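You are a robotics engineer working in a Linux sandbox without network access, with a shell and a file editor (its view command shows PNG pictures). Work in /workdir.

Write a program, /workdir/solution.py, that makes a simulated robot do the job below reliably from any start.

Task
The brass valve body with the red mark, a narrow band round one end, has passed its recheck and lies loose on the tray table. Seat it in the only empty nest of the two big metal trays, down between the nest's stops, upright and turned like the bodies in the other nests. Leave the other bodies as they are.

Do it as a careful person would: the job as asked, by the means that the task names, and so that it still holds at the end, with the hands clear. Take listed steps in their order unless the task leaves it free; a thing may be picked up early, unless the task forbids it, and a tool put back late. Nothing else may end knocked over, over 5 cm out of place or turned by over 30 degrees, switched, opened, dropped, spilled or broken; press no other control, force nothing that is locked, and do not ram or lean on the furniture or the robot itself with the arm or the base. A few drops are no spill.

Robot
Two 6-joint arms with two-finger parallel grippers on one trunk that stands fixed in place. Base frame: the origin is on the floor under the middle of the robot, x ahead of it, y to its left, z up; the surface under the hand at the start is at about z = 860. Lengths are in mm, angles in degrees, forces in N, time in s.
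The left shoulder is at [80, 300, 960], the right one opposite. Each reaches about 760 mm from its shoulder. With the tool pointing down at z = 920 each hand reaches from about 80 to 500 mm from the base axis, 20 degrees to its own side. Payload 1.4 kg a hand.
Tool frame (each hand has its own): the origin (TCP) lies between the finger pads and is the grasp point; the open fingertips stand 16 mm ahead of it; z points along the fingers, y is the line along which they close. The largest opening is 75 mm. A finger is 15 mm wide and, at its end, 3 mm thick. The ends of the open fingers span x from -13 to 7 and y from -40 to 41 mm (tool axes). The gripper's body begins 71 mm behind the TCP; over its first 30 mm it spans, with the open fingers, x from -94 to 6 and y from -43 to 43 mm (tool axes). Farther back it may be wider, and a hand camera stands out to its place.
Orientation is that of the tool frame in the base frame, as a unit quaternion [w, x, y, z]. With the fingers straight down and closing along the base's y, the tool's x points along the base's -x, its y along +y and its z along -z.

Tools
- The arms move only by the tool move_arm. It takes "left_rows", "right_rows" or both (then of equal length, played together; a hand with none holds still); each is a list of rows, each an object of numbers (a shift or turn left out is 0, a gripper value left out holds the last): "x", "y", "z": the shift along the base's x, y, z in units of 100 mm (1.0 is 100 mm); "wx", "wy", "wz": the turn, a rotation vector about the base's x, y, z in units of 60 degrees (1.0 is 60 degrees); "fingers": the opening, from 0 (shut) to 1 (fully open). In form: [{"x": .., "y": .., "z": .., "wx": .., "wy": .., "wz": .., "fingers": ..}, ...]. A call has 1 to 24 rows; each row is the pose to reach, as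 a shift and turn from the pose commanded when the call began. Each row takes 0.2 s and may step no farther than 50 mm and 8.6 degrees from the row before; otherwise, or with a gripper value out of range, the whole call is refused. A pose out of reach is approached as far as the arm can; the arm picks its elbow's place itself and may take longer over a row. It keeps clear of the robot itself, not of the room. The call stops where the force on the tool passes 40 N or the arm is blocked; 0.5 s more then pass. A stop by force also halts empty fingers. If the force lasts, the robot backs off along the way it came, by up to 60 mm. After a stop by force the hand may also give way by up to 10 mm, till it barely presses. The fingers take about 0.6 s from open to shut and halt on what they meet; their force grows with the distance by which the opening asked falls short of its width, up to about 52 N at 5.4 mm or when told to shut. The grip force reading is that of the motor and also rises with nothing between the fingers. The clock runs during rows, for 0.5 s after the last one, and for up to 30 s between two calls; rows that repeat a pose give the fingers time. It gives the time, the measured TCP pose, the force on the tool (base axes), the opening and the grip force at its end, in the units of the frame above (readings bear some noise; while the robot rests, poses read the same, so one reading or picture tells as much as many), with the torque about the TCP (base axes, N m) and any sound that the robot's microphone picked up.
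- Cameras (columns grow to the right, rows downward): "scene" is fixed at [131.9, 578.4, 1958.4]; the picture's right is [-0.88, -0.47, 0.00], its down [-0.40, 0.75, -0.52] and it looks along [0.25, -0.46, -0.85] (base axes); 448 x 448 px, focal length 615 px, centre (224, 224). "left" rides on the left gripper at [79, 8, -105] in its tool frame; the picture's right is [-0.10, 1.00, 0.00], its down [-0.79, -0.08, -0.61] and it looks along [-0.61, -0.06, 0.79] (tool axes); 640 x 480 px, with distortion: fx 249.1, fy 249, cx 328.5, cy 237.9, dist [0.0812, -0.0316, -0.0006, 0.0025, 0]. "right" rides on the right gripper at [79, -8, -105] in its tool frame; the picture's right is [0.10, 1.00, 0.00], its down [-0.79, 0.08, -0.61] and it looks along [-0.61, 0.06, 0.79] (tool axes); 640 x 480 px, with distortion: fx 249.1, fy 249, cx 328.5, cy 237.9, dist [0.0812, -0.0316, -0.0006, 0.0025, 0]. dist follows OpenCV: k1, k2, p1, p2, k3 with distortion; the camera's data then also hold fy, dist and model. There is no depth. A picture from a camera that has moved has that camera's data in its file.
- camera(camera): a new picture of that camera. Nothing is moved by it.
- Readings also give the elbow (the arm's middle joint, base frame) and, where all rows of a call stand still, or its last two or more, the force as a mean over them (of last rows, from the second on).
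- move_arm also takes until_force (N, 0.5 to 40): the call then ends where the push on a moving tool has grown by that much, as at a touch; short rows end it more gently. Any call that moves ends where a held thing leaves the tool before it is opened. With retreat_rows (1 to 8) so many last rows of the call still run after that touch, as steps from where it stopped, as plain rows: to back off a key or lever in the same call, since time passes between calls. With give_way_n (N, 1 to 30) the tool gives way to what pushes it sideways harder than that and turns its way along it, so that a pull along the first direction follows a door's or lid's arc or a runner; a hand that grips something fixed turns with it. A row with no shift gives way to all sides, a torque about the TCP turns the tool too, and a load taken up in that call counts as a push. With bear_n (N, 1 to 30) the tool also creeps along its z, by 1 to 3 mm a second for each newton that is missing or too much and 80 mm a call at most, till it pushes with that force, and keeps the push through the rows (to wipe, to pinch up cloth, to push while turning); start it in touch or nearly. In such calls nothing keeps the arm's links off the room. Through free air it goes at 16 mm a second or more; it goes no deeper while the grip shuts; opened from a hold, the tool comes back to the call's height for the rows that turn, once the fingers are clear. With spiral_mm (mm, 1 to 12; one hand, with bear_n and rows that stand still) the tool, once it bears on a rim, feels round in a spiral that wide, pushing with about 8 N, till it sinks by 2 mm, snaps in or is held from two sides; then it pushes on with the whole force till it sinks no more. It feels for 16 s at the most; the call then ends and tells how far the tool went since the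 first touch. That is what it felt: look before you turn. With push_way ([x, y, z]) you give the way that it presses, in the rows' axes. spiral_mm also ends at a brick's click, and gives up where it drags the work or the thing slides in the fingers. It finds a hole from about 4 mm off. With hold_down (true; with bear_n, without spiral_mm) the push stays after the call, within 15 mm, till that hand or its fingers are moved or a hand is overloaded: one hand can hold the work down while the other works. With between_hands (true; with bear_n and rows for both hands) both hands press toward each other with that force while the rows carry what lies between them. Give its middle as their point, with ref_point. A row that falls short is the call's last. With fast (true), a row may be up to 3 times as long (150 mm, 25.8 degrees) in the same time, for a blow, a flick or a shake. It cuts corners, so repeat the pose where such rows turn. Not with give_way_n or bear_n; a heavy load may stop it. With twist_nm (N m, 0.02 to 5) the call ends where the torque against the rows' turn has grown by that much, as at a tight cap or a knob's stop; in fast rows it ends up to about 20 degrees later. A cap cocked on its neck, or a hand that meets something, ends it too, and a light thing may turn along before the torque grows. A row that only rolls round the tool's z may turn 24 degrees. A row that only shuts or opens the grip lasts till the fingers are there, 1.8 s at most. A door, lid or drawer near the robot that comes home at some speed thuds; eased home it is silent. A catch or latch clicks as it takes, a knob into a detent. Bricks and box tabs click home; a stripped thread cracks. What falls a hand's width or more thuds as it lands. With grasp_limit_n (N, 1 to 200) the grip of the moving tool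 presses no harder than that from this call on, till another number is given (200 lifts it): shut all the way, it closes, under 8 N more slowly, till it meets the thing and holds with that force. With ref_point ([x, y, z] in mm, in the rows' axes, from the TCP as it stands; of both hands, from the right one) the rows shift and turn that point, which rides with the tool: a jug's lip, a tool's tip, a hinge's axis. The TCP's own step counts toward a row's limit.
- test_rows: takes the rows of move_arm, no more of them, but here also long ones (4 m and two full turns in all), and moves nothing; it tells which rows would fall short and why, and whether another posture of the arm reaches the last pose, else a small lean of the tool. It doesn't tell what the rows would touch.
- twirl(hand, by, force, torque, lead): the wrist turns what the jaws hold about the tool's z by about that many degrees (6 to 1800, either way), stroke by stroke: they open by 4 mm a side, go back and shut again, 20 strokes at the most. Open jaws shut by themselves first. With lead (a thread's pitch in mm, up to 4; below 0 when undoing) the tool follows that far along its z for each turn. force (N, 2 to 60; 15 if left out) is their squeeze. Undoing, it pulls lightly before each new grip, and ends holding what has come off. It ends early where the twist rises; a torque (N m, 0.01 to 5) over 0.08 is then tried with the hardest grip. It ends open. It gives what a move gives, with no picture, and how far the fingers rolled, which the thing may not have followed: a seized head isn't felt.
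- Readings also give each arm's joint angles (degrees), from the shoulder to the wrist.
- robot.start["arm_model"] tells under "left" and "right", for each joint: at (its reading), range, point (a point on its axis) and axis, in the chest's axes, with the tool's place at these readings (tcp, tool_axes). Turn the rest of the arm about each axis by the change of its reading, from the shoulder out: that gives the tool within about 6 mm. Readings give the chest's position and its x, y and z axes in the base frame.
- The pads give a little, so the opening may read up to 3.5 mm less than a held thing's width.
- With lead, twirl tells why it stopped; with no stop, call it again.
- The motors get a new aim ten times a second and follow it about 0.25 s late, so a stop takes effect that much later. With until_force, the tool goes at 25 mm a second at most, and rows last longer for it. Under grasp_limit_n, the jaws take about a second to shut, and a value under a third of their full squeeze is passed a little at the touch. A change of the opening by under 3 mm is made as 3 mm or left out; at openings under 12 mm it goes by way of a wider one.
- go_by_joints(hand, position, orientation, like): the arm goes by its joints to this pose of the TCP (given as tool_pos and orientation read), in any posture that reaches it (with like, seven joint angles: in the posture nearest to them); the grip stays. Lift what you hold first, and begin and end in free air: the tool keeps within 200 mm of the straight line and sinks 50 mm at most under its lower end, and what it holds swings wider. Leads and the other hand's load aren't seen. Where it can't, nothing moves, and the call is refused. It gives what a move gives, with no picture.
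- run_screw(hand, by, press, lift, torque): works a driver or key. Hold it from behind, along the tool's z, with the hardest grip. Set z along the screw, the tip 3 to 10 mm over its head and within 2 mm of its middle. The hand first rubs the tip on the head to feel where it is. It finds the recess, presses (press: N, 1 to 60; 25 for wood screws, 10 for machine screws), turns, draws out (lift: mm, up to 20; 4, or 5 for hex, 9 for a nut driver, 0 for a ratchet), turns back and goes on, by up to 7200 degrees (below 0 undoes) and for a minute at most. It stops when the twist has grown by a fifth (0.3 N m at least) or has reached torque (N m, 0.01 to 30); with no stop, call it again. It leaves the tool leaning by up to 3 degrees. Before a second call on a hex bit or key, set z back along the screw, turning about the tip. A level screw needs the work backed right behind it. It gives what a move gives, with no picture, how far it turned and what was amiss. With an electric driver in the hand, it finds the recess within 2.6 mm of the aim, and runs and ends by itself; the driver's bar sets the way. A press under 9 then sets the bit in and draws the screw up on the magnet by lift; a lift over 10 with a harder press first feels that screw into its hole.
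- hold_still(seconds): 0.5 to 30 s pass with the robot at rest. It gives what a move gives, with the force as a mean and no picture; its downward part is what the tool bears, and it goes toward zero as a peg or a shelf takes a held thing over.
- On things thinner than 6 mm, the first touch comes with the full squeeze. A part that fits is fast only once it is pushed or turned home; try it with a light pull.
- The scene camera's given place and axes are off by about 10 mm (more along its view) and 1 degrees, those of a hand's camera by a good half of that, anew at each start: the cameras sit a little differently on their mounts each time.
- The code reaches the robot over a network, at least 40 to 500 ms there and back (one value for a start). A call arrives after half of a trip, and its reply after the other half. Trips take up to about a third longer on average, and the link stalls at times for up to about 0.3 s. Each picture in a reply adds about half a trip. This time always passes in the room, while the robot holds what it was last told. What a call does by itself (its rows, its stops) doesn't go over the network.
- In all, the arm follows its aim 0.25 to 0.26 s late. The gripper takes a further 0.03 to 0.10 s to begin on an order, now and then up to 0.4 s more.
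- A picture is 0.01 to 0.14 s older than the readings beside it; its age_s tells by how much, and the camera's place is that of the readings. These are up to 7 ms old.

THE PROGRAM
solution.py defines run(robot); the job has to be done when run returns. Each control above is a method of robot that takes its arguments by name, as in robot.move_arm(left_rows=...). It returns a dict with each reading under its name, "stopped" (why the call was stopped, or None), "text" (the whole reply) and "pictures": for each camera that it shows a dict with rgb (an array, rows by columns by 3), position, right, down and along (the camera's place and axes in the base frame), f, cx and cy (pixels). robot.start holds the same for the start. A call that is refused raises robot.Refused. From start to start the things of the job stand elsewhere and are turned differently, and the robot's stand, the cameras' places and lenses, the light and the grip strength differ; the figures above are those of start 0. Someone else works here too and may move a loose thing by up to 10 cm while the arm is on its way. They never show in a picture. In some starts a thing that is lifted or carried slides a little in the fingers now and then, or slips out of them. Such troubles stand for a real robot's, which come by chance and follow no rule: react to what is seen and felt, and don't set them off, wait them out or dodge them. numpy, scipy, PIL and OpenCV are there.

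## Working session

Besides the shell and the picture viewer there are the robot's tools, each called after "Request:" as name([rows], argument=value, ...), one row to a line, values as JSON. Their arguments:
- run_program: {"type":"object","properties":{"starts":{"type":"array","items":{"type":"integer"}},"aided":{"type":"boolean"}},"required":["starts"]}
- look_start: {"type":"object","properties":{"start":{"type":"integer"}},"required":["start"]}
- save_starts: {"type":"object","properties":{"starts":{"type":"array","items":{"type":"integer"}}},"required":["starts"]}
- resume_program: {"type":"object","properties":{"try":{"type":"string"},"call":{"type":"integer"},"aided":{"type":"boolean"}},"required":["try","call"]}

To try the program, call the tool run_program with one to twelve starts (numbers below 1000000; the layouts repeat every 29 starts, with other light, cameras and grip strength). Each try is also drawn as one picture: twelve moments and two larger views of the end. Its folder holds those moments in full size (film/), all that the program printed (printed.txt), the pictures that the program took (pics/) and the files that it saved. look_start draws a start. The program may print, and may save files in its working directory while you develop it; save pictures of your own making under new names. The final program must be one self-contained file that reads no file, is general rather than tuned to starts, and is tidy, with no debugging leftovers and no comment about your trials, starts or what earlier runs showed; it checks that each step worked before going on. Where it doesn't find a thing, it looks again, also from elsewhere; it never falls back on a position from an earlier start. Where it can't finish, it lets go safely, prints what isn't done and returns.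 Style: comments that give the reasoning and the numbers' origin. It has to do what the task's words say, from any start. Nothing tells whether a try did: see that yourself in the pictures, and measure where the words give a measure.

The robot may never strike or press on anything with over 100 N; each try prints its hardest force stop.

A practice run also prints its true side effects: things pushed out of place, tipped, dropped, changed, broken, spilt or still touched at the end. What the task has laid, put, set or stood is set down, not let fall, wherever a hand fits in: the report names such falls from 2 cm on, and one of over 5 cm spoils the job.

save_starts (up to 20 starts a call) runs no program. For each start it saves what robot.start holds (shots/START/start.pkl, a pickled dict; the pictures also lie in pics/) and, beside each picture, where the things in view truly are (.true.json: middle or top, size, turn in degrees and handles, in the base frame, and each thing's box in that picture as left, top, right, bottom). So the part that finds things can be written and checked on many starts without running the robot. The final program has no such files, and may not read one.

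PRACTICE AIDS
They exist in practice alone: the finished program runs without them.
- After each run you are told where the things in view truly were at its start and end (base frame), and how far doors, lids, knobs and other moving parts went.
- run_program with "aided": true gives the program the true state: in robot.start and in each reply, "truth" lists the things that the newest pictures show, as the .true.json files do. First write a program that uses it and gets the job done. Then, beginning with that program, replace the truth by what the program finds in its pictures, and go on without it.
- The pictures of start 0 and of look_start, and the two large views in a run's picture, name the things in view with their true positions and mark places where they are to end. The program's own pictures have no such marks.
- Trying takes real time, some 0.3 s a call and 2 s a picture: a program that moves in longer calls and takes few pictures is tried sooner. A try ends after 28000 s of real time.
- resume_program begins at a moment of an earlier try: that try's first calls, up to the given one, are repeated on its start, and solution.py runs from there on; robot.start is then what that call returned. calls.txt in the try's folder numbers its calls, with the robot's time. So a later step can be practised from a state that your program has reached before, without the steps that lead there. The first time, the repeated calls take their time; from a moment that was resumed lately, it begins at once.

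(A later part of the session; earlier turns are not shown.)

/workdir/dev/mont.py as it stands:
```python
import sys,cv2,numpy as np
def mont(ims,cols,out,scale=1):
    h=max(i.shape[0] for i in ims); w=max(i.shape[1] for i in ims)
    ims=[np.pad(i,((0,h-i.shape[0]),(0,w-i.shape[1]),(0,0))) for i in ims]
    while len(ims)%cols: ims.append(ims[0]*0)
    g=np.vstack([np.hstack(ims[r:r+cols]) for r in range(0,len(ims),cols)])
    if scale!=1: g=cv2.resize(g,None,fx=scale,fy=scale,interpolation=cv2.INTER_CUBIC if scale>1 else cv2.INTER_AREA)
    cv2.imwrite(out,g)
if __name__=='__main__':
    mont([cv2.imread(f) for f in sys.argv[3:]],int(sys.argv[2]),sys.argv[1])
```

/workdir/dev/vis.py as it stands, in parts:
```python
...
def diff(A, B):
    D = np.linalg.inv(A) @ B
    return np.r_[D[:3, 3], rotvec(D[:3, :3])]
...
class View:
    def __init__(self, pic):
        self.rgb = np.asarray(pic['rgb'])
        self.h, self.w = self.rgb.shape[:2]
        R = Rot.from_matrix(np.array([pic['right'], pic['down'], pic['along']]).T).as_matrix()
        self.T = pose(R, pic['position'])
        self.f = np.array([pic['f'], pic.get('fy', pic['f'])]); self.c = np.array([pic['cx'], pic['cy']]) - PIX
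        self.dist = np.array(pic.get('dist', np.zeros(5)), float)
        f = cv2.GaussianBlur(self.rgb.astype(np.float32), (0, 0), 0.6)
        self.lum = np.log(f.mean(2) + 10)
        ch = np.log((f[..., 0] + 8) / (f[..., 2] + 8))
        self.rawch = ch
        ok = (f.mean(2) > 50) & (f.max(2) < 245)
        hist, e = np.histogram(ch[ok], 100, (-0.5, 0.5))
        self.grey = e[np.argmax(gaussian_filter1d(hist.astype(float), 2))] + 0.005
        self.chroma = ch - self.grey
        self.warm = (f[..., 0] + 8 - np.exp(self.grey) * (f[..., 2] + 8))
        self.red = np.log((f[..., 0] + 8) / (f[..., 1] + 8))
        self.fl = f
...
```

```bash
cd /workdir; mkdir -p src; cat > src/a_vision.py <<'EOF'
"""Seat the red-marked brass valve body in the empty nest of the trays.

The nest lies too far out for a hand that points straight down, so the body is
taken by its upright port with a leaning hand.  Where no single grip serves both
the body's place and the nest, the body is first set down nearer and turned.
The arms' readings are off by degrees, so every grip and every set-down is aimed
by fitting models of the body and the nests to the hand camera's pictures.

Lengths are in mm and poses are 4x4 matrices.  The body's frame has its origin
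under the upright port, on the surface that the body rests on, x toward the red
band and the branch along -y.  A nest's frame is that of a body seated in it.
"""
from collections import namedtuple

import cv2
import numpy as np
from numpy.linalg import inv, norm
from scipy.ndimage import map_coordinates, maximum_filter
from scipy.optimize import least_squares
from scipy.spatial import ConvexHull
from scipy.spatial.transform import Rotation

TABLE_Z = 860.0          # from the robot's description
TRAY_Z = TABLE_Z + 20.0  # the trays' top
# Sizes of the body and the trays, measured in calibrated close-up pictures.
BODY_TOP = 50.6          # the upright port's rim
TUBE_Z = 11.3            # the axis of the run and the branch
STOP_TOP = 8.0           # the stops leave about 5 mm round a seated body
PITCH = np.array([70.0, -44.55])  # nests lie at PITCH * (i, j), with i + j even
TRAY_MARGIN = 55.0       # from the front row of nests to the tray's edge


# ---------------------------------------------------------------- poses

def pose(R, p):
    R, p = np.asarray(R, float), np.asarray(p, float)
    T = np.zeros(np.broadcast_shapes(R.shape[:-2], p.shape[:-1]) + (4, 4))
    T[..., :3, :3], T[..., :3, 3], T[..., 3, 3] = R, p, 1
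    return T


def euler(order, *angles):
    """Rotation matrices from angles in degrees, broadcast against each other."""
    a = np.stack(np.broadcast_arrays(*angles), -1).astype(float)
    R = Rotation.from_euler(order, a.reshape(-1, len(order)), degrees=True)
    return R.as_matrix().reshape(a.shape[:-1] + (3, 3))


def shift(x=0.0, y=0.0, z=0.0):
    return pose(np.eye(3), [x, y, z])


def upright(p, yaw):
    return pose(euler("Z", yaw), p)


def yaw_of(T):
    return np.degrees(np.arctan2(T[1, 0] - T[0, 1], T[0, 0] + T[1, 1]))


def tilt_of(T):
    return np.degrees(np.arccos(np.clip(T[2, 2], -1, 1)))


def apply(T, X):
    return np.asarray(X, float) @ np.swapaxes(T[..., :3, :3], -1, -2) + (
        T[:3, 3] if T.ndim == 2 else T[..., None, :3, 3])


def nudge(d):
    """The pose of a shift (mm) and a rotation vector (degrees) in one 6-vector."""
    return pose(Rotation.from_rotvec(d[..., 3:], degrees=True).as_matrix(), d[..., :3])


def offset(A, B):
    """The 6-vector d with A @ nudge(d) == B."""
    D = inv(A) @ B
    return np.r_[D[:3, 3], Rotation.from_matrix(D[:3, :3]).as_rotvec(degrees=True)]


def near(A, B, mm, degrees):
    d = offset(A, B)
    return norm(d[:3]) < mm and norm(d[3:]) < degrees


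# ---------------------------------------------------------------- models

# What a surface looks like.  Each face of a steel stop counts on from STEEL.
NOTHING, THREAD, CASTING, BORE, BAND, END_FACE, HAND, STEEL = range(8)
EDGE_STEP = 2.0  # spacing of the points along a model's edges


class Round:
    """A frustum from s[0] to s[1] along an axis; its far end may show a bore."""

    def __init__(self, origin, axis, s, r, kind, bore=0.0):
        self.origin, self.axis = np.array(origin, float), np.array(axis, float)
        self.s, self.r, self.kind, self.bore = s, np.broadcast_to(r, 2), kind, bore
        u = np.cross(self.axis, [1, 0, 0] if axis[2] else [0, 0, 1])
        a = np.linspace(0, 2 * np.pi, int(66 / EDGE_STEP), endpoint=False)
        out = np.outer(np.cos(a), u) + np.outer(np.sin(a), np.cross(self.axis, u))
        rings = list(zip(self.s, self.r)) + ([(s[1], bore)] if bore else [])
        self.points = np.vstack([self.origin + at * self.axis + radius * out for at, radius in rings])
        self.tangents = np.tile(np.cross(self.axis, out), (len(rings), 1))

    def hit(self, eye, rays):
        (s0, s1), (r0, r1) = self.s, self.r
        taper = (r1 - r0) / (s1 - s0)
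        eye_s, ray_s = (eye - self.origin) @ self.axis, rays @ self.axis
        eye_r = eye - self.origin - eye_s * self.axis
        ray_r = rays - ray_s[:, None] * self.axis
        radius = r0 + taper * (eye_s - s0)
        a = (ray_r ** 2).sum(1) - (taper * ray_s) ** 2
        b = ray_r @ eye_r - taper * ray_s * radius
        kind = np.full(len(rays), self.kind)
        with np.errstate(all="ignore"):
            t = (-b - np.sqrt(b * b - a * (eye_r @ eye_r - radius ** 2))) / a
            s = eye_s + t * ray_s
            t = np.where((s >= s0) & (s <= s1) & (t > 0), t, np.inf)
            if not s0 <= eye_s <= s1:
                end = int(eye_s > s1)
                t_end = (self.s[end] - eye_s) / ray_s
                r_end = norm(eye_r + t_end[:, None] * ray_r, axis=1)
                on_end = (r_end <= self.r[end]) & (t_end > 0) & (t_end < t)
                t = np.where(on_end, t_end, t)
                if end and self.bore:
                    kind[on_end] = np.where(r_end[on_end] < self.bore, BORE, END_FACE)
        return t, kind

    def edges(self, eye):
        """The rims and, for a cylinder, the two lines where the sight grazes it."""
        if self.r[0] != self.r[1]:
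            return self.points, self.tangents
        out = eye - self.origin - (eye - self.origin) @ self.axis * self.axis
        cos = min(self.r[0] / norm(out), 1.0)
        out, side = out / norm(out), np.cross(self.axis, out / norm(out))
        line = self.origin + np.outer(np.arange(self.s[0] + 1, self.s[1], EDGE_STEP), self.axis)
        limbs = [line + self.r[0] * (cos * out + k * np.sqrt(1 - cos ** 2) * side) for k in (-1, 1)]
        return (np.vstack([self.points] + limbs),
                np.vstack([self.tangents, np.tile(self.axis, (2 * len(line), 1))]))


class Convex:
    """The convex hull of some corners."""

    def __init__(self, corners, kind):
        self.planes = np.unique(ConvexHull(corners).equations.round(6), axis=0)
        self.kind = kind

    def hit(self, eye, rays):
        slope = rays @ self.planes[:, :3].T
        with np.errstate(all="ignore"):
            t = -(self.planes[:, :3] @ eye + self.planes[:, 3]) / slope
        enter = np.where(slope < 0, t, -np.inf)
        first, leave = enter.max(1), np.where(slope >= 0, t, np.inf).min(1)
        kind = self.kind + enter.argmax(1) * (self.kind == STEEL)
        return np.where((first < leave) & (first > 0), first, np.inf), kind


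def along_lines(lines, step):
    """Points and tangents along straight pieces given by their two ends."""
    points, tangents = [], []
    for a, b in np.array(lines, float):
        n = max(1, round(norm(b - a) / step))
        points.append(a + np.outer((np.arange(n) + 0.5) / n, b - a))
        tangents.append(np.tile((b - a) / norm(b - a), (n, 1)))
    return np.vstack(points), np.vstack(tangents)


class Prism(Convex):
    """An upright prism over a convex outline."""

    def __init__(self, outline, z, kind):
        low, high = (np.c_[outline, np.full(len(outline), level)] for level in z)
        super().__init__(np.vstack([low, high]), kind)
        self.lines = along_lines([*zip(low, np.roll(low, 1, 0)), *zip(high, np.roll(high, 1, 0)),
                                  *zip(low, high)], EDGE_STEP)

    def edges(self, eye):
        return self.lines


def body_model():
    """Three like threaded tubes, and the upright port with its hexagon."""
    parts = []
    hub, foot, up = (0, 0, TUBE_Z), (0, 0, 0), (0, 0, 1)
    for axis in ((1, 0, 0), (-1, 0, 0), (0, -1, 0)):
        parts += [Round(hub, axis, (0, 21.4), 10.5, CASTING),
                  Round(hub, axis, (21.4, 25), 10.5, THREAD),
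                  Round(hub, axis, (25, 36.3), 11.25, THREAD),
                  Round(hub, axis, (36.3, 38), (11.25, 10), THREAD, bore=6.9)]
    corners = np.radians(np.arange(30, 360, 60))
    return parts + [Round(foot, up, (3, 27.3), 12.5, CASTING),
                    Prism(15.8 * np.c_[np.cos(corners), np.sin(corners)], (27.3, 34.9), CASTING),
                    Round(foot, up, (34.9, 39.3), 11.8, THREAD),
                    Round(foot, up, (39.3, 48.8), 14, THREAD),
                    Round(foot, up, (48.8, BODY_TOP), (14, 11.8), THREAD, bore=10.15)]


PLAIN_BODY = body_model()
RED_BAND = Round((0, 0, TUBE_Z), (1, 0, 0), (25, 28.8), 11.7, BAND)
MARKED_BODY = PLAIN_BODY + [RED_BAND]
# A nest is a bar behind the run and a wedge on each side of the branch.
WEDGE = np.array([(16.5, -16.5), (28.5, -16.5), (28.5, -19), (19, -27.5), (16.5, -27.5)])
STOPS = [Prism(outline, (0, STOP_TOP), STEEL)
         for outline in (np.array([(-20, 17), (20, 17), (20, 21), (-20, 21)]), WEDGE, WEDGE * [-1, 1])]
FULL_NEST = PLAIN_BODY + STOPS
BODY_MIDDLE = np.array([0, 0, 20.0])

# A model with its pose; a ball of this radius round BODY_MIDDLE holds all of it.
Thing = namedtuple("Thing", "parts pose radius", defaults=[48.0])


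def placed(T, things):
    return [thing._replace(pose=T @ thing.pose) for thing in things]


def hand_model(opening):
    """The fingers and the gripper in the tool frame, a little too big, to mask them out."""
    face = np.array([(7, 18), (-9, 16), (-16, 7), (-96, -71), (7, -71)])
    thickness = 7 + (18 - face[:, 1]) * 0.3
    fingers = [Convex(np.vstack([np.c_[face[:, 0], side * (opening / 2 - 2 + k * thickness), face[:, 1]]
                                 for k in (0, 1)]), HAND) for side in (-1, 1)]
    gripper = Convex([(x, y, z) for x in (-96, 12) for y in (-55, 55) for z in (-200, -58)], HAND)
    return Thing(fingers + [gripper], np.eye(4), np.inf)


def cast(things, rays):
    """Depth and kind of what each ray from the camera meets first."""
    depth, kind = np.full(len(rays), np.inf), np.full(len(rays), NOTHING)
    unit = rays / norm(rays, axis=1)[:, None]
    for thing in things:
        middle = apply(thing.pose, BODY_MIDDLE)
        close = np.nonzero(middle @ middle - (unit @ middle) ** 2 < thing.radius ** 2)[0]
        eye, local = inv(thing.pose)[:3, 3], rays[close] @ thing.pose[:3, :3]
        for part in thing.parts if len(close) else ():
            t, k = part.hit(eye, local)
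            first = t < depth[close]
            depth[close[first]], kind[close[first]] = t[first], k[first]
    return depth, kind


# ---------------------------------------------------------------- pictures

class View:
    """A picture with its camera and the colour cues drawn from it."""

    def __init__(self, picture):
        axes = np.array([picture["right"], picture["down"], picture["along"]]).T
        self.pose = pose(Rotation.from_matrix(axes).as_matrix(), picture["position"])
        self.focal = np.array([picture["f"], picture.get("fy", picture["f"])])
        self.centre = np.array([picture["cx"], picture["cy"]]) - 0.5
        self.distortion = np.array(picture.get("dist", np.zeros(5)), float)
        rgb = cv2.GaussianBlur(np.asarray(picture["rgb"], np.float32), (0, 0), 0.6) + 8
        self.size = np.array(rgb.shape[1::-1])
        self.light = rgb.mean(2)
        r, g, b = np.moveaxis(rgb * self.white_balance(rgb), 2, 0)
        # Ratios tell what a pixel is, whatever the light: on grey steel both are 0, log(g/b)
        # is 0.3 on threads and 0.6 on the casting, and log(r/g) is over 0.6 on the band.
        self.yellow, self.red = np.log(g / b), np.log(r / g)
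        self.brass = np.clip(np.maximum(self.yellow - 0.07, self.red - 0.3) / 0.12, 0, 1)
        # Differences mix linearly across a blurred edge, so they tell where it lies.
        self.yellow_step, self.red_step = g - b, r - g

    def white_balance(self, rgb):
        """Gains that make the bare table and trays grey."""
        grid = np.stack(np.meshgrid(np.arange(300, 800, 6), np.arange(-400, 250, 6), TABLE_Z), -1)
        uv = self.project(apply(inv(self.pose), grid.reshape(-1, 3)))
        u, v = uv[self.shows(uv)].astype(int).T
        pixels = rgb[v, u] if len(u) > 300 else rgb[::5, ::5].reshape(-1, 3)
        ratios = np.log(pixels[:, [1]] / pixels)[pixels.mean(1) >= np.percentile(pixels.mean(1), 30)]
        # Brass is yellower than any bare surface, so the bluer part of the sample is bare.
        bare = ratios[ratios[:, 2] <= np.percentile(ratios[:, 2], 25) + 0.08]
        return np.exp(np.median(bare, 0)).astype(np.float32)

    def project(self, X):
        z = np.maximum(X[..., 2], 1e-3)
        x, y = np.clip(X[..., 0] / z, -1.6, 1.6), np.clip(X[..., 1] / z, -1.6, 1.6)
        k1, k2, p1, p2, k3 = self.distortion
        r2 = np.minimum(x * x + y * y, 3.0)
        gain = 1 + r2 * (k1 + r2 * (k2 + r2 * k3))
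        return self.centre + self.focal * np.stack(
            [x * gain + 2 * p1 * x * y + p2 * (r2 + 2 * x * x),
             y * gain + p1 * (r2 + 2 * y * y) + 2 * p2 * x * y], -1)

    def rays(self, uv):
        X = np.c_[(uv - self.centre) / self.focal, np.ones(len(uv))]
        for _ in range(8):
            X[:, :2] += (uv - self.project(X)) / self.focal
        return X

    def shows(self, uv, margin=1):
        return ((uv > margin) & (uv < self.size - 1 - margin)).all(-1)

    def sample(self, image, uv):
        return map_coordinates(image, [uv[..., 1], uv[..., 0]], order=1, mode="nearest")

    def image_normals(self, X, tangents):
        uv = self.project(X)
        along = self.project(X + 0.1 * tangents) - uv
        return uv, np.c_[along[:, 1], -along[:, 0]] / (norm(along, axis=1)[:, None] + 1e-9)

    def slopes(self, image, uv, normals, radius):
        """The image's slope across edge points, at half-pixel steps out to radius."""
        across = np.arange(-radius - 1, radius + 1.01, 0.5)[:, None, None] * normals[:, None, None]
        sideways = np.array([-1, 0, 1])[:, None] * (normals[:, ::-1] * [-1, 1])[:, None, None]
        profile = self.sample(image, uv[:, None, None] + across + sideways).mean(2)
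        return profile[:, 2:] - profile[:, :-2]


def strongest(slopes, radius):
    """Offset and weight of the best peak in each row of slopes; 1 is a clear edge."""
    at = np.arange(-radius, radius + 0.01, 0.5)
    left, mid, right = slopes[:, :-2], slopes[:, 1:-1], slopes[:, 2:]
    peaks = np.where((mid > left) & (mid >= right), np.sqrt(np.maximum(mid, 0)), 0)
    pick = np.arange(len(mid)), (peaks * np.exp(-0.5 * (at / radius) ** 2)).argmax(1)
    a, b, c = left[pick], mid[pick], right[pick]
    found = at[pick[1]] + 0.25 * np.clip((a - c) / (a - 2 * b + c - 1e-9), -1, 1)
    return found, np.where((peaks[pick] > 0) & (b > 0.25), np.minimum(b, 1), 0)


def visible_edges(view, T, things, others):
    """Edge points of things (posed in the frame T) that show, with the kinds on their two sides."""
    scene = placed(T, things) + others
    X, tangents = [], []
    for thing in things:
        in_camera = T @ thing.pose
        # Beyond 300 mm a body is too small in the picture to add anything.
        if thing is things[0] or norm(in_camera[:3, 3]) < 300:
            eye = inv(in_camera)[:3, 3]
            for points, along in (part.edges(eye) for part in thing.parts):
                X.append(apply(in_camera, points))
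                tangents.append(along @ in_camera[:3, :3].T)
    X = np.vstack(X)
    uv, normals = view.image_normals(X, np.vstack(tangents))
    keep = view.shows(uv, 5) & (X[:, 2] > 20)
    X, uv, normals = X[keep], uv[keep], normals[keep]
    depth, kinds = cast(scene, view.rays(np.vstack([uv - 0.05 * normals, uv + 0.05 * normals])))
    depth, kinds = depth.reshape(2, -1), kinds.reshape(2, -1)
    # An end face mirrors its surroundings, so only its edge to the bore can be relied on.
    vague = (kinds == END_FACE).any(0) & ~(kinds == BORE).any(0)
    keep = ((kinds[0] != kinds[1]) & (abs(depth.min(0) - X[:, 2]) < 1.2)
            & ~vague & ~(kinds == HAND).any(0))
    return apply(inv(T), X[keep]), uv[keep], normals[keep], kinds[:, keep]


def match_edges(view, uv, normals, kinds, radius):
    """Search across each edge point in the cue that tells its two sides apart."""
    def rise(flags):
        return np.sign(np.diff(flags.astype(int), axis=0)).T

    yellowness = 2 * (kinds == CASTING) + (kinds == THREAD)
    # The divisors are the slopes, in grey levels a pixel, of a faint but clear edge.
    slopes = view.slopes(view.yellow_step, uv, normals, radius) * rise(yellowness) / 6
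    light = view.slopes(view.light, uv, normals, radius)
    red = view.slopes(view.red_step, uv, normals, radius)
    steel = ((kinds >= STEEL) | (kinds == NOTHING)).all(0)
    # Steel is brighter or darker than the tray by what it mirrors, and its edges lie close
    # together: it counts only once the brass has brought the model near.
    slopes[steel] = abs(light[steel]) / 10 * (radius <= 3)
    for kind, cue in ((BORE, -light / 15), (BAND, red / 9)):
        touches = (kinds == kind).any(0)
        slopes[touches] = (cue * rise(kinds == kind))[touches]
    return (*strongest(slopes, radius), steel)


def solve_step(view, T, X, normals, found, weights, radius, prior, spread):
    """Move T so that the points X meet their edges; outliers count little."""
    uv = view.project(apply(T, X))
    J = np.stack([((view.project(apply(T @ nudge(d), X)) - uv) * normals).sum(1) * 100
                  for d in np.eye(6) / 100], 1)
    # Neighbouring edge points err together, so the prior is weighed against groups of ten.
    pull, back, d = 10 / np.asarray(spread, float) ** 2, offset(T, prior), np.zeros(6)
    for _ in range(6):
        w = weights / (1 + ((found - J @ d) / (radius / 4)) ** 2) * 4 / radius
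        d = np.linalg.solve((J.T * w) @ J + np.diag(pull), (J.T * w) @ found + pull * back)
    return T @ nudge(d), (weights > 0) & (abs(found - J @ d) < 1.0)


# support: the share of the brass edges that were met; steel: that of the first thing's stops.
Fit = namedtuple("Fit", "pose support steel")


def fit_edges(view, T, things, others, radii, spread=(15, 15, 15, 8, 8, 8)):
    """Refine T, the pose of things in the camera, searching ever closer to their edges."""
    prior = T
    for radius in radii:
        X, uv, normals, kinds = visible_edges(view, T, things, others)
        if len(X) < 30:
            return Fit(T, 0.0, 0.0)
        found, weights, steel = match_edges(view, uv, normals, kinds, radius)
        # The stops are exact, while each seated body lies a little its own way.
        T, met = solve_step(view, T, X, normals, found, weights * (1 + 2 * steel), radius, prior, spread)
    own = steel & (abs(X[:, :2]) < 30).all(1)
    return Fit(T, met[~steel].sum() / max((~steel).sum(), 30), met[own].sum() / max(own.sum(), 10))


def fit_mask(view, T, things, others, spread, ground=None):
    """Bring T roughly into place by a random search that lays the model's brass on the picture's.

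    Bare points are taken on the plane that the things stand on, where ground(points) holds.
    """
    rng = np.random.default_rng(0)
    spread, prior = np.asarray(spread, float), T
    step = 3 if len(things) == 1 else 6
    grid = np.stack(np.meshgrid(*(np.arange(2, n, step) for n in view.size)), -1)
    rays = view.rays(grid.reshape(-1, 2).astype(float))
    for blur, scale in ((4, 1.0), (2, 0.4)):
        depth, kind = cast(placed(T, things), rays)
        hidden = cast(others, rays)[0] < np.minimum(depth, 1e6)
        brass = (kind != NOTHING) & (kind < HAND)
        mask, box = brass.reshape(grid.shape[:2]).astype(np.uint8), np.ones((7, 7))
        use = (cv2.dilate(mask, box) != cv2.erode(mask, box)).ravel() & ~hidden
        to_ground = (T[:3, 3] @ T[:3, 2]) / (rays @ T[:3, 2] - 1e-9)
        depth = np.where(brass, depth, to_ground)
        X = apply(inv(T), rays * depth[:, None])
        use &= brass | ((depth > 0) & (ground(X) if ground else norm(X, axis=1) < 200))
        if use.sum() < 30:
            return T
        X, label = X[use], np.where(brass[use], 1.0, -1.0)
        image = 2 * view.brass - 1
        covered = cv2.resize((hidden & ~brass).reshape(mask.shape).astype(np.uint8), None, fx=step, fy=step)
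        image[:covered.shape[0], :covered.shape[1]] *= 1 - covered[:image.shape[0], :image.shape[1]]
        image = cv2.GaussianBlur(image, (0, 0), blur)
        mean, cov = np.zeros(6), np.diag((spread * scale) ** 2)
        for _ in range(14):
            tries = rng.multivariate_normal(mean, cov, 250)
            uv = view.project(apply(T @ nudge(tries), X))
            u, v = np.moveaxis(np.clip(uv + 0.5, 0, view.size - 1).astype(int), -1, 0)
            score = (image[v, u] * view.shows(uv) * label).mean(1)
            score -= 0.004 * (((tries + offset(prior, T)) / spread) ** 2).sum(1)
            best = tries[np.argsort(-score)[:25]]
            mean, cov = best.mean(0), 0.6 * np.cov(best.T) + 0.3 * cov
        T = T @ nudge(mean)
    return T


def band_share(view, T, others):
    """The share of red where the band of a body at T should show; None if it is hidden."""
    ring = RED_BAND.points.reshape(2, -1, 3)
    uv = view.project(apply(T, np.vstack([ring[0] * k + ring[1] * (1 - k) for k in (0.35, 0.65)])))
    uv = uv[view.shows(uv)]
    uv = uv[cast([Thing(MARKED_BODY, T)] + others, view.rays(uv))[1] == BAND]
    return (view.sample(view.red, uv) > 0.45).mean() if len(uv) >= 12 else None


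# ---------------------------------------------------------------- searching

def body_candidates(view, camera, places, count):
    """The upright poses, at the given places, that look most like a body standing free."""
    ends = np.array([(38, 0, TUBE_Z), (-38, 0, TUBE_Z), (0, -38, TUBE_Z), (0, 0, BODY_TOP)])
    hub = np.array([0, 0, TUBE_Z])
    solid = np.vstack([hub + k * (ends - hub) for k in (0.4, 0.6, 0.8)])
    free = np.array([(r * np.cos(a), r * np.sin(a), TUBE_Z)
                     for r, n in ((27, 16), (36, 16), (52, 12)) for a in np.arange(n) * 2 * np.pi / n])
    to_camera = inv(camera)

    def brass_at(X):
        uv = view.project(X)
        return np.where(view.shows(uv), view.sample(view.brass, uv), 0.4)

    def score(T):
        T = to_camera @ T
        inside, outside = apply(T, solid), apply(T, free)
        # A free point counts unless the sight to it passes through the body.
        sight = outside / norm(outside, axis=-1, keepdims=True)
        core = np.concatenate([inside, apply(T, np.vstack([hub + 0.95 * (ends - hub), hub]))], 1)
        miss = (core ** 2).sum(-1)[:, None] - (sight @ core.transpose(0, 2, 1)) ** 2
        clear = miss.min(-1) > 16.0 ** 2
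        bare = (brass_at(outside) * clear).sum(1) / np.maximum(clear.sum(1), 1)
        return brass_at(inside).mean(1) - 1.5 * bare

    column = brass_at(apply(to_camera, places[:, None] + [(0, 0, z) for z in (12, 26, 40)])).mean(1)
    ring = brass_at(apply(to_camera, places[:, None] + 1.3 * free[-12:])).mean(1)
    likely = np.argsort(ring - column)[:300]
    places = places[likely[column[likely] > 0.5]]
    if not len(places):
        return []
    poses = upright(places[:, None], np.arange(0, 360, 12.0)).reshape(-1, 4, 4)
    scores, best = score(poses), []
    while len(best) < count and scores.max() > 0.4:
        best.append(poses[scores.argmax()])
        scores[(norm(poses[:, :2, 3] - best[-1][:2, 3], axis=1) < 25)
               & (poses[:, :3, 0] @ best[-1][:3, 0] > 0.75)] = -1
    return best


def find_ports(view):
    """Where the upright ports of the seated bodies are: a dark brown disc in a bright rim."""
    xs, ys = np.arange(400, 1150, 2.0), np.arange(-750, 600, 2.0)
    grid = np.stack(np.meshgrid(xs, ys, TRAY_Z + BODY_TOP), -1)[:, :, 0]
    uv = view.project(apply(inv(view.pose), grid))
    r = np.hypot(*np.mgrid[-7:8, -7:8]) * 2
    disc, rim = (m / m.sum() for m in (r < 7, (r > 10.5) & (r < 14)))
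    brown = cv2.filter2D(view.sample(view.yellow + view.red, uv), -1, disc - rim)
    dark = cv2.filter2D(view.sample(np.log(view.light), uv), -1, rim - disc)
    score = np.sqrt(np.maximum(brown, 0) * np.maximum(dark, 0)) * view.shows(uv, 3)
    score *= cv2.filter2D(view.sample(view.brass, uv), -1, disc + rim) > 1.2
    peaks = (score == maximum_filter(score, 21)) & (score > max(0.2, 0.45 * score.max()))
    return grid[peaks][:, :2]


def stops_contrast(view, nests):
    """For poses of a nest: how much its bar and both wedges stand out, bright, from the tray."""
    def level(points, z):
        X = apply(inv(view.pose) @ nests, [(x, y, z) for x, y in points])
        return np.log(view.sample(view.light, view.project(X)))

    bar = [level([(x, y) for x in range(-15, 16, 5)], STOP_TOP).mean(1) for y in (12, 19, 26)]
    parts = [bar[1] - np.maximum(bar[0], bar[2])]
    for x in (-20.5, 20.5):
        around = [(x + 11 * np.cos(a), -20.5 + 11 * np.sin(a)) for a in np.arange(8) * np.pi / 4]
        parts.append(level([(x, -20.5)], STOP_TOP)[:, 0] - np.percentile(level(around, STOP_TOP), 70, axis=1))
    return np.cbrt(np.prod(np.maximum(parts, 0.005), 0))


def nest_candidates(view):
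    """Gaps in the pattern of seated bodies that show stops, best first: (pose, filled sites)."""
    ports = find_ports(view)
    steps = PITCH * np.array([(1, 1), (1, -1), (-1, 1), (-1, -1), (0, 2), (0, -2)])
    pairs = (ports[:, None] - ports).reshape(-1, 2)
    pairs = pairs[abs(norm(pairs, axis=1) - 86) < 12]
    if len(pairs) < 4:
        return []
    yaws = np.arange(0, 180, 0.5)
    turned = steps @ euler("Z", yaws)[:, :2, :2].transpose(0, 2, 1)
    best = np.exp(-((turned[:, :, None] - pairs) ** 2).sum(-1) / 32).sum((1, 2)).argmax()
    proposed = (ports[:, None] + turned[best]).reshape(-1, 2)
    proposed = proposed[norm(proposed[:, None] - ports, axis=2).min(1) > 30]
    slack = np.array([(x, y, 0) for x in range(-5, 6) for y in range(-5, 6)])
    found = []
    while len(proposed):
        same = norm(proposed - proposed[0], axis=1) < 14
        site, proposed = np.r_[proposed[same].mean(0), TRAY_Z], proposed[~same]
        nests = upright(site + slack[:, None], yaws[best] + np.array([0, 180])).reshape(-1, 4, 4)
        contrast = stops_contrast(view, nests)
        nest = nests[contrast.argmax()]
        floor = view.project(apply(inv(view.pose) @ nest, [(x, 5, 8) for x in (-12, 0, 12)]))
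        if view.shows(floor).all() and view.sample(view.brass, floor).mean() < 0.6:
            found.append((contrast.max() * min(same.sum(), 2), nest))
    found.sort(key=lambda item: -item[0])
    return [(nest, filled_sites(nest, ports)) for _, nest in found[:3]]


def filled_sites(nest, ports):
    """The sites (i, j) round a nest that hold a body: all within the span of those seen."""
    index = apply(inv(nest), np.c_[ports, np.zeros(len(ports))])[:, :2] / PITCH
    sites = index.round().astype(int)
    fits = (norm((index - sites) * PITCH, axis=1) < 12) & (sites.sum(1) % 2 == 0)
    sites = np.vstack([sites[fits & (abs(sites) <= [4, 4]).all(1)], (0, 0)])
    (i0, j0), (i1, j1) = sites.min(0), sites.max(0)
    return [(i, j) for i in range(i0, i1 + 1) for j in range(j0, j1 + 1)
            if (i + j) % 2 == 0 and (i, j) != (0, 0)]


def tray_model(sites):
    return [Thing(STOPS, np.eye(4))] + [Thing(FULL_NEST, shift(*PITCH * site)) for site in sites]


# The outline of the open finger at +y as its hand's camera sees it (tool frame), from
# the inner edge's root over the tip to the outer edge's root; measured in pictures.
FINGER_OUTLINE = np.array([
    (-27.5, 37.5, -15.1), (-20.2, 37.5, -3.3), (-13.1, 37.5, 5.9), (-7.2, 37.5, 12.5), (-2, 37.5, 15.2),
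    (2.1, 37.5, 15.3), (4.3, 38.7, 16), (4.3, 40.3, 16), (5, 41, 10.7), (5, 42.1, 4.8), (5, 43.5, -4),
    (5, 46.5, -15.7), (5, 51.8, -28.7), (5, 57.3, -41.8)])


def fit_mount(views, mount):
    """Where the camera truly sits on the hand, from the open fingers' dark outline.

    Over several pictures the background averages out while the fingers stay.
    """
    view, light = views[0], np.log(np.mean([v.light for v in views], 0))
    outlines = FINGER_OUTLINE, FINGER_OUTLINE[::-1] * [1, -1, 1]
    X, tangents = along_lines([pair for o in outlines for pair in zip(o, o[1:])], 1.0)
    T = prior = inv(mount)
    normals = view.image_normals(apply(T, X), tangents @ T[:3, :3].T)[1]
    # The camera sits some 5 mm off, more along its view: try all such shifts first.
    span = np.arange(-9, 9.1, 0.75)
    tries = pose(np.eye(3), np.stack(np.meshgrid(span, span, np.arange(-15, 16, 3.0)), -1).reshape(-1, 3)) @ T
    uv = view.project(apply(tries, X[::3]))
    rise = view.sample(light, uv + 1.5 * normals[::3]) - view.sample(light, uv - 1.5 * normals[::3])
    T = tries[np.clip(rise, -0.3, 0.3).mean(1).argmax()]
    for radius in (4, 3, 2, 2):
        found, weights = strongest(view.slopes(light, view.project(apply(T, X)), normals, radius) / 0.08, radius)
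        T, met = solve_step(view, T, X, normals, found, weights, radius, prior, (15, 15, 15, 1.5, 1.5, 1.5))
    return inv(T) if met.mean() > 0.5 else None
EOF
cat > dev/test_scene.py <<'EOF'
import sys,pickle,json,time,glob
sys.path[:0]=['src','dev']
from a_vision import *
np.set_printoptions(precision=1,suppress=True,linewidth=170)
ids=sorted(int(p.split('/')[1]) for p in glob.glob('shots/*'))
if len(sys.argv)>1: ids=[i for i in ids if i>=int(sys.argv[1])]
for i in ids:
    s=pickle.load(open(f'shots/{i}/start.pkl','rb')); t=json.load(open(f'shots/{i}/pics/000_scene.true.json'))['things']
    t0=time.time(); v=View(s['pictures']['scene'])
    b=[a for a in t if a['name'].startswith('red')][0]; n=[a for a in t if a['name'].startswith('empty')][0]
    B=upright([*b['centre'][:2],860],b['yaw'])@shift(y=12.5); N=upright(n['top'],n['yaw'])@shift(y=7.8)
    c=nest_candidates(v); nest,sites=c[0]
    g=np.stack(np.meshgrid(np.arange(200,850,5.),np.arange(-450,400,5.),TABLE_Z),-1).reshape(-1,3)
    g=g[apply(inv(nest),g)[:,1]>60]
    bc=body_candidates(v,v.pose,g,3)
    fits=[fit_edges(v,inv(v.pose)@x,[Thing(MARKED_BODY,np.eye(4))],[],(3,2,2),(15,15,5,1,1,15)) for x in bc]
    print(i,len(find_ports(v)),'nest',offset(N,nest)[[0,1,5]],[round(float(stops_contrast(v,x[None])[0]),2) for x,_ in c],len(sites),np.min(sites,0),np.max(sites,0),'body',offset(B,bc[0])[[0,1,5]],[(round(offset(B,v.pose@f.pose)[5]),round(float(f.support),2)) for f in fits],round(time.time()-t0,1))
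EOF
python3 dev/test_scene.py
```

```text
0 36 nest [-12.2   1.6   0.5] [0.46, 0.05, 0.04] 14 [-4  0] [1 4] body [ 1.5 16.5 -1. ] [(-1, 0.69), (-114, 0.24), (132, 0.29)] 0.5
1 14 nest [ -4.9 -27.7   0.5] [0.33, 0.14, 0.18] 11 [-4  0] [1 3] body [ -3.2 -23.7  13. ] [(13, 0.62), (-147, 0.32), (-9, 0.4)] 0.4
2 21 nest [-3.2 -8.8  1.5] [0.56, 0.1, 0.16] 11 [-4  0] [1 3] body [12.5  1.9  7. ] [(0, 0.77), (-119, 0.25), (136, 0.22)] 0.5
3 58 nest [ 8.5 12.3 -0.5] [0.34, 0.18, 0.06] 14 [-4  0] [1 4] body [16.8 12.  -7. ] [(-1, 0.5), (123, 0.24), (-142, 0.33)] 0.4
4 48 nest [-1.  -7.7  0. ] [0.5, 0.06, 0.06] 14 [-4  0] [1 4] body [-7.4 12.5  7. ] [(1, 0.82), (129, 0.34), (-129, 0.29)] 0.5
5 18 nest [-15.1   2.9  -0.5] [0.17, 0.11, 0.02] 14 [-4  0] [1 4] body [-5.2 -7.5 -6. ] [(-1, 0.64), (137, 0.26), (-89, 0.47)] 0.3
6 37 nest [10.7 -3.4 -1. ] [0.43, 0.19, 0.05] 14 [-4  0] [1 4] body [19.4 -0.9 -0. ] [(-2, 0.51), (-153, 0.22), (119, 0.23)] 0.4
7 12 nest [ 5.2 10.9 -0.5] [0.24, 0.03, 0.02] 14 [-4  0] [1 4] body [ 1.7 -9.3 -7. ] [(-2, 0.84), (126, 0.19), (174, 0.53)] 0.3
8 42 nest [ 6.1 11.9  0.5] [0.46, 0.02, 0.04] 14 [-4  0] [1 4] body [10.3  2.5 -1. ] [(2, 0.39), (118, 0.35), (-123, 0.35)] 0.4
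9 52 nest [-29.4  -4.4  -1.5] [0.44, 0.03, 0.06] 14 [-4  0] [1 4] body [ 5.  29.6 -2. ] [(-1, 0.82), (118, 0.37), (-123, 0.38)] 0.5
10 17 nest [-2.7 -5.1  0. ] [0.42, 0.12, 0.03] 11 [-3  0] [1 4] body [ 4.   6.1 -6. ] [(0, 0.75), (107, 0.31), (-134, 0.2)] 0.4
11 25 nest [-7.  -7.1  0. ] [0.35, 0.02, 0.02] 14 [-4  0] [1 4] body [ 7.3  6.7 -4. ] [(-2, 0.72), (115, 0.31), (-138, 0.25)] 0.4
12 34 nest [-343.  -175.4    0.5] [0.1, 0.05, 0.04] 19 [ 0 -3] [4 4] body [  47.6    9.  -127. ] [(-119, 0.31), (2, 0.7), (107, 0.23)] 0.6
13 14 nest [-10.7   0.9   0. ] [0.49, 0.29, 0.13] 14 [-4  0] [1 4] body [-10.1   2.   -2. ] [(-1, 0.78), (107, 0.18), (-120, 0.28)] 0.4
14 28 nest [ 46.5 -17.7   0.5] [0.26, 0.09, 0.04] 14 [-4  0] [1 4] body [ -22.3   18.9 -120. ] [(-122, 0.25), (-3, 0.66), (117, 0.4)] 0.4
15 12 nest [35.1  7.6  0.5] [0.43, 0.08, 0.02] 9 [-2  0] [1 4] body [  1.1  30.2 -10. ] [(0, 0.65), (-105, 0.21), (144, 0.21)] 0.4
16 16 nest [ 39.6 -12.7   1. ] [0.3, 0.03, 0.03] 14 [-4  0] [1 4] body [-45.1  -3.4   5. ] [(1, 0.76), (-108, 0.19), (105, 0.41)] 0.3
17 12 nest [  6.3 -13.7   0. ] [0.29, 0.03, 0.02] 14 [-4  0] [1 4] body [-8.1 19.2 -3. ] [(-1, 0.7), (-153, 0.27), (117, 0.24)] 0.4
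18 21 nest [10.5  3.3  0.5] [0.08, 0.05, 0.04] 14 [-4  0] [1 4] body [ 14.7   5.7 -25. ] [(-10, 0.61), (-126, 0.43), (121, 0.34)] 0.4
19 23 nest [-2.4 -1.7 -0.5] [0.35, 0.04, 0.04] 14 [-4  0] [1 4] body [6.6 6.4 4. ] [(0, 0.7), (171, 0.49), (-128, 0.24)] 0.4
20 42 nest [-9.2 14.9  0.5] [0.45, 0.07, 0.05] 14 [-4  0] [1 4] body [-3.6 27.6 -8. ] [(-1, 0.76), (127, 0.29), (-114, 0.29)] 0.5
21 10 nest [10.9  2.3 -0.5] [0.45, 0.02, 0.02] 11 [-4  0] [1 3] body [  7.1 -12.7 -10. ] [(-5, 0.64), (-113, 0.19), (130, 0.27)] 0.4
22 6 nest [-16.  12.   0.] [0.16, 0.12, 0.11] 7 [-2  0] [1 3] body [ -6.2 -14.2  -0. ] [(1, 0.75), (-127, 0.34), (106, 0.25)] 0.5
23 18 nest [10.1 -8.4  0.5] [0.54, 0.07, 0.05] 6 [-3  0] [1 2] body [  9.9 -21.6   2. ] [(-1, 0.6), (-122, 0.21), (120, 0.36)] 0.5
24 9 nest [ 7.7 10.3 -1. ] [0.43, 0.02, 0.02] 11 [-4  0] [1 3] body [-16.3   4.6 110. ] [(109, 0.33), (-140, 0.4), (-1, 0.75)] 0.5
25 24 nest [-20.3  32.3   0. ] [0.24, 0.05, 0.02] 14 [-4  0] [1 4] body [-34.2 -16.3  10. ] [(2, 0.66), (100, 0.28), (-110, 0.34)] 0.5
26 56 nest [-5.1 -1.7 -0.5] [0.51, 0.04, 0.05] 14 [-4  0] [1 4] body [ 3.6 -1.   1. ] [(-2, 0.71), (-131, 0.19), (123, 0.22)] 0.5
27 6 nest [-0.5 -3.4 -0.5] [0.39, 0.01, 0.01] 7 [-2  0] [1 3] body [ -9.5 -18.7 156. ] [(154, 0.28), (-127, 0.21), (-14, 0.5)] 0.4Traceback (most recent call last):
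  File "/workdir/dev/test_scene.py", line 17, in <module>
    print(i,len(find_ports(v)),'nest',offset(N,nest)[[0,1,5]],[round(float(stops_contrast(v,x[None])[0]),2) for x,_ in c],len(sites),np.min(sites,0),np.max(sites,0),'body',offset(B,bc[0])[[0,1,5]],[(round(offset(B,v.pose@f.pose)[5]),round(float(f.support),2)) for f in fits],round(time.time()-t0,1))
                                                                                                                                                                                     ~~^^^
IndexError: list index out of range
```

```bash
cd /workdir; cat > dev/t7.py <<'EOF'
import sys,pickle,json,time,glob
sys.path[:0]=['src','dev']
from a_vision import *
from mont import mont
ims=[];ims2=[]
for i,(x,y,w) in ((12,(170,230,150)),(18,(180,240,150)),(28,(60,160,300)),(27,(190,230,200))):
    s=pickle.load(open(f'shots/{i}/start.pkl','rb')); v=View(s['pictures']['scene'])
    up=lambda a: cv2.resize(a[y:y+w,x:x+w],(450,450),interpolation=cv2.INTER_CUBIC)
    ims.append(up(s['pictures']['scene']['rgb'][...,::-1])); ims2.append(up(np.dstack([(v.brass*255).astype(np.uint8)]*3)))
mont(ims+ims2,4,'dev/a.png')
EOF
python3 dev/t7.py
```

```text
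(no output)
```

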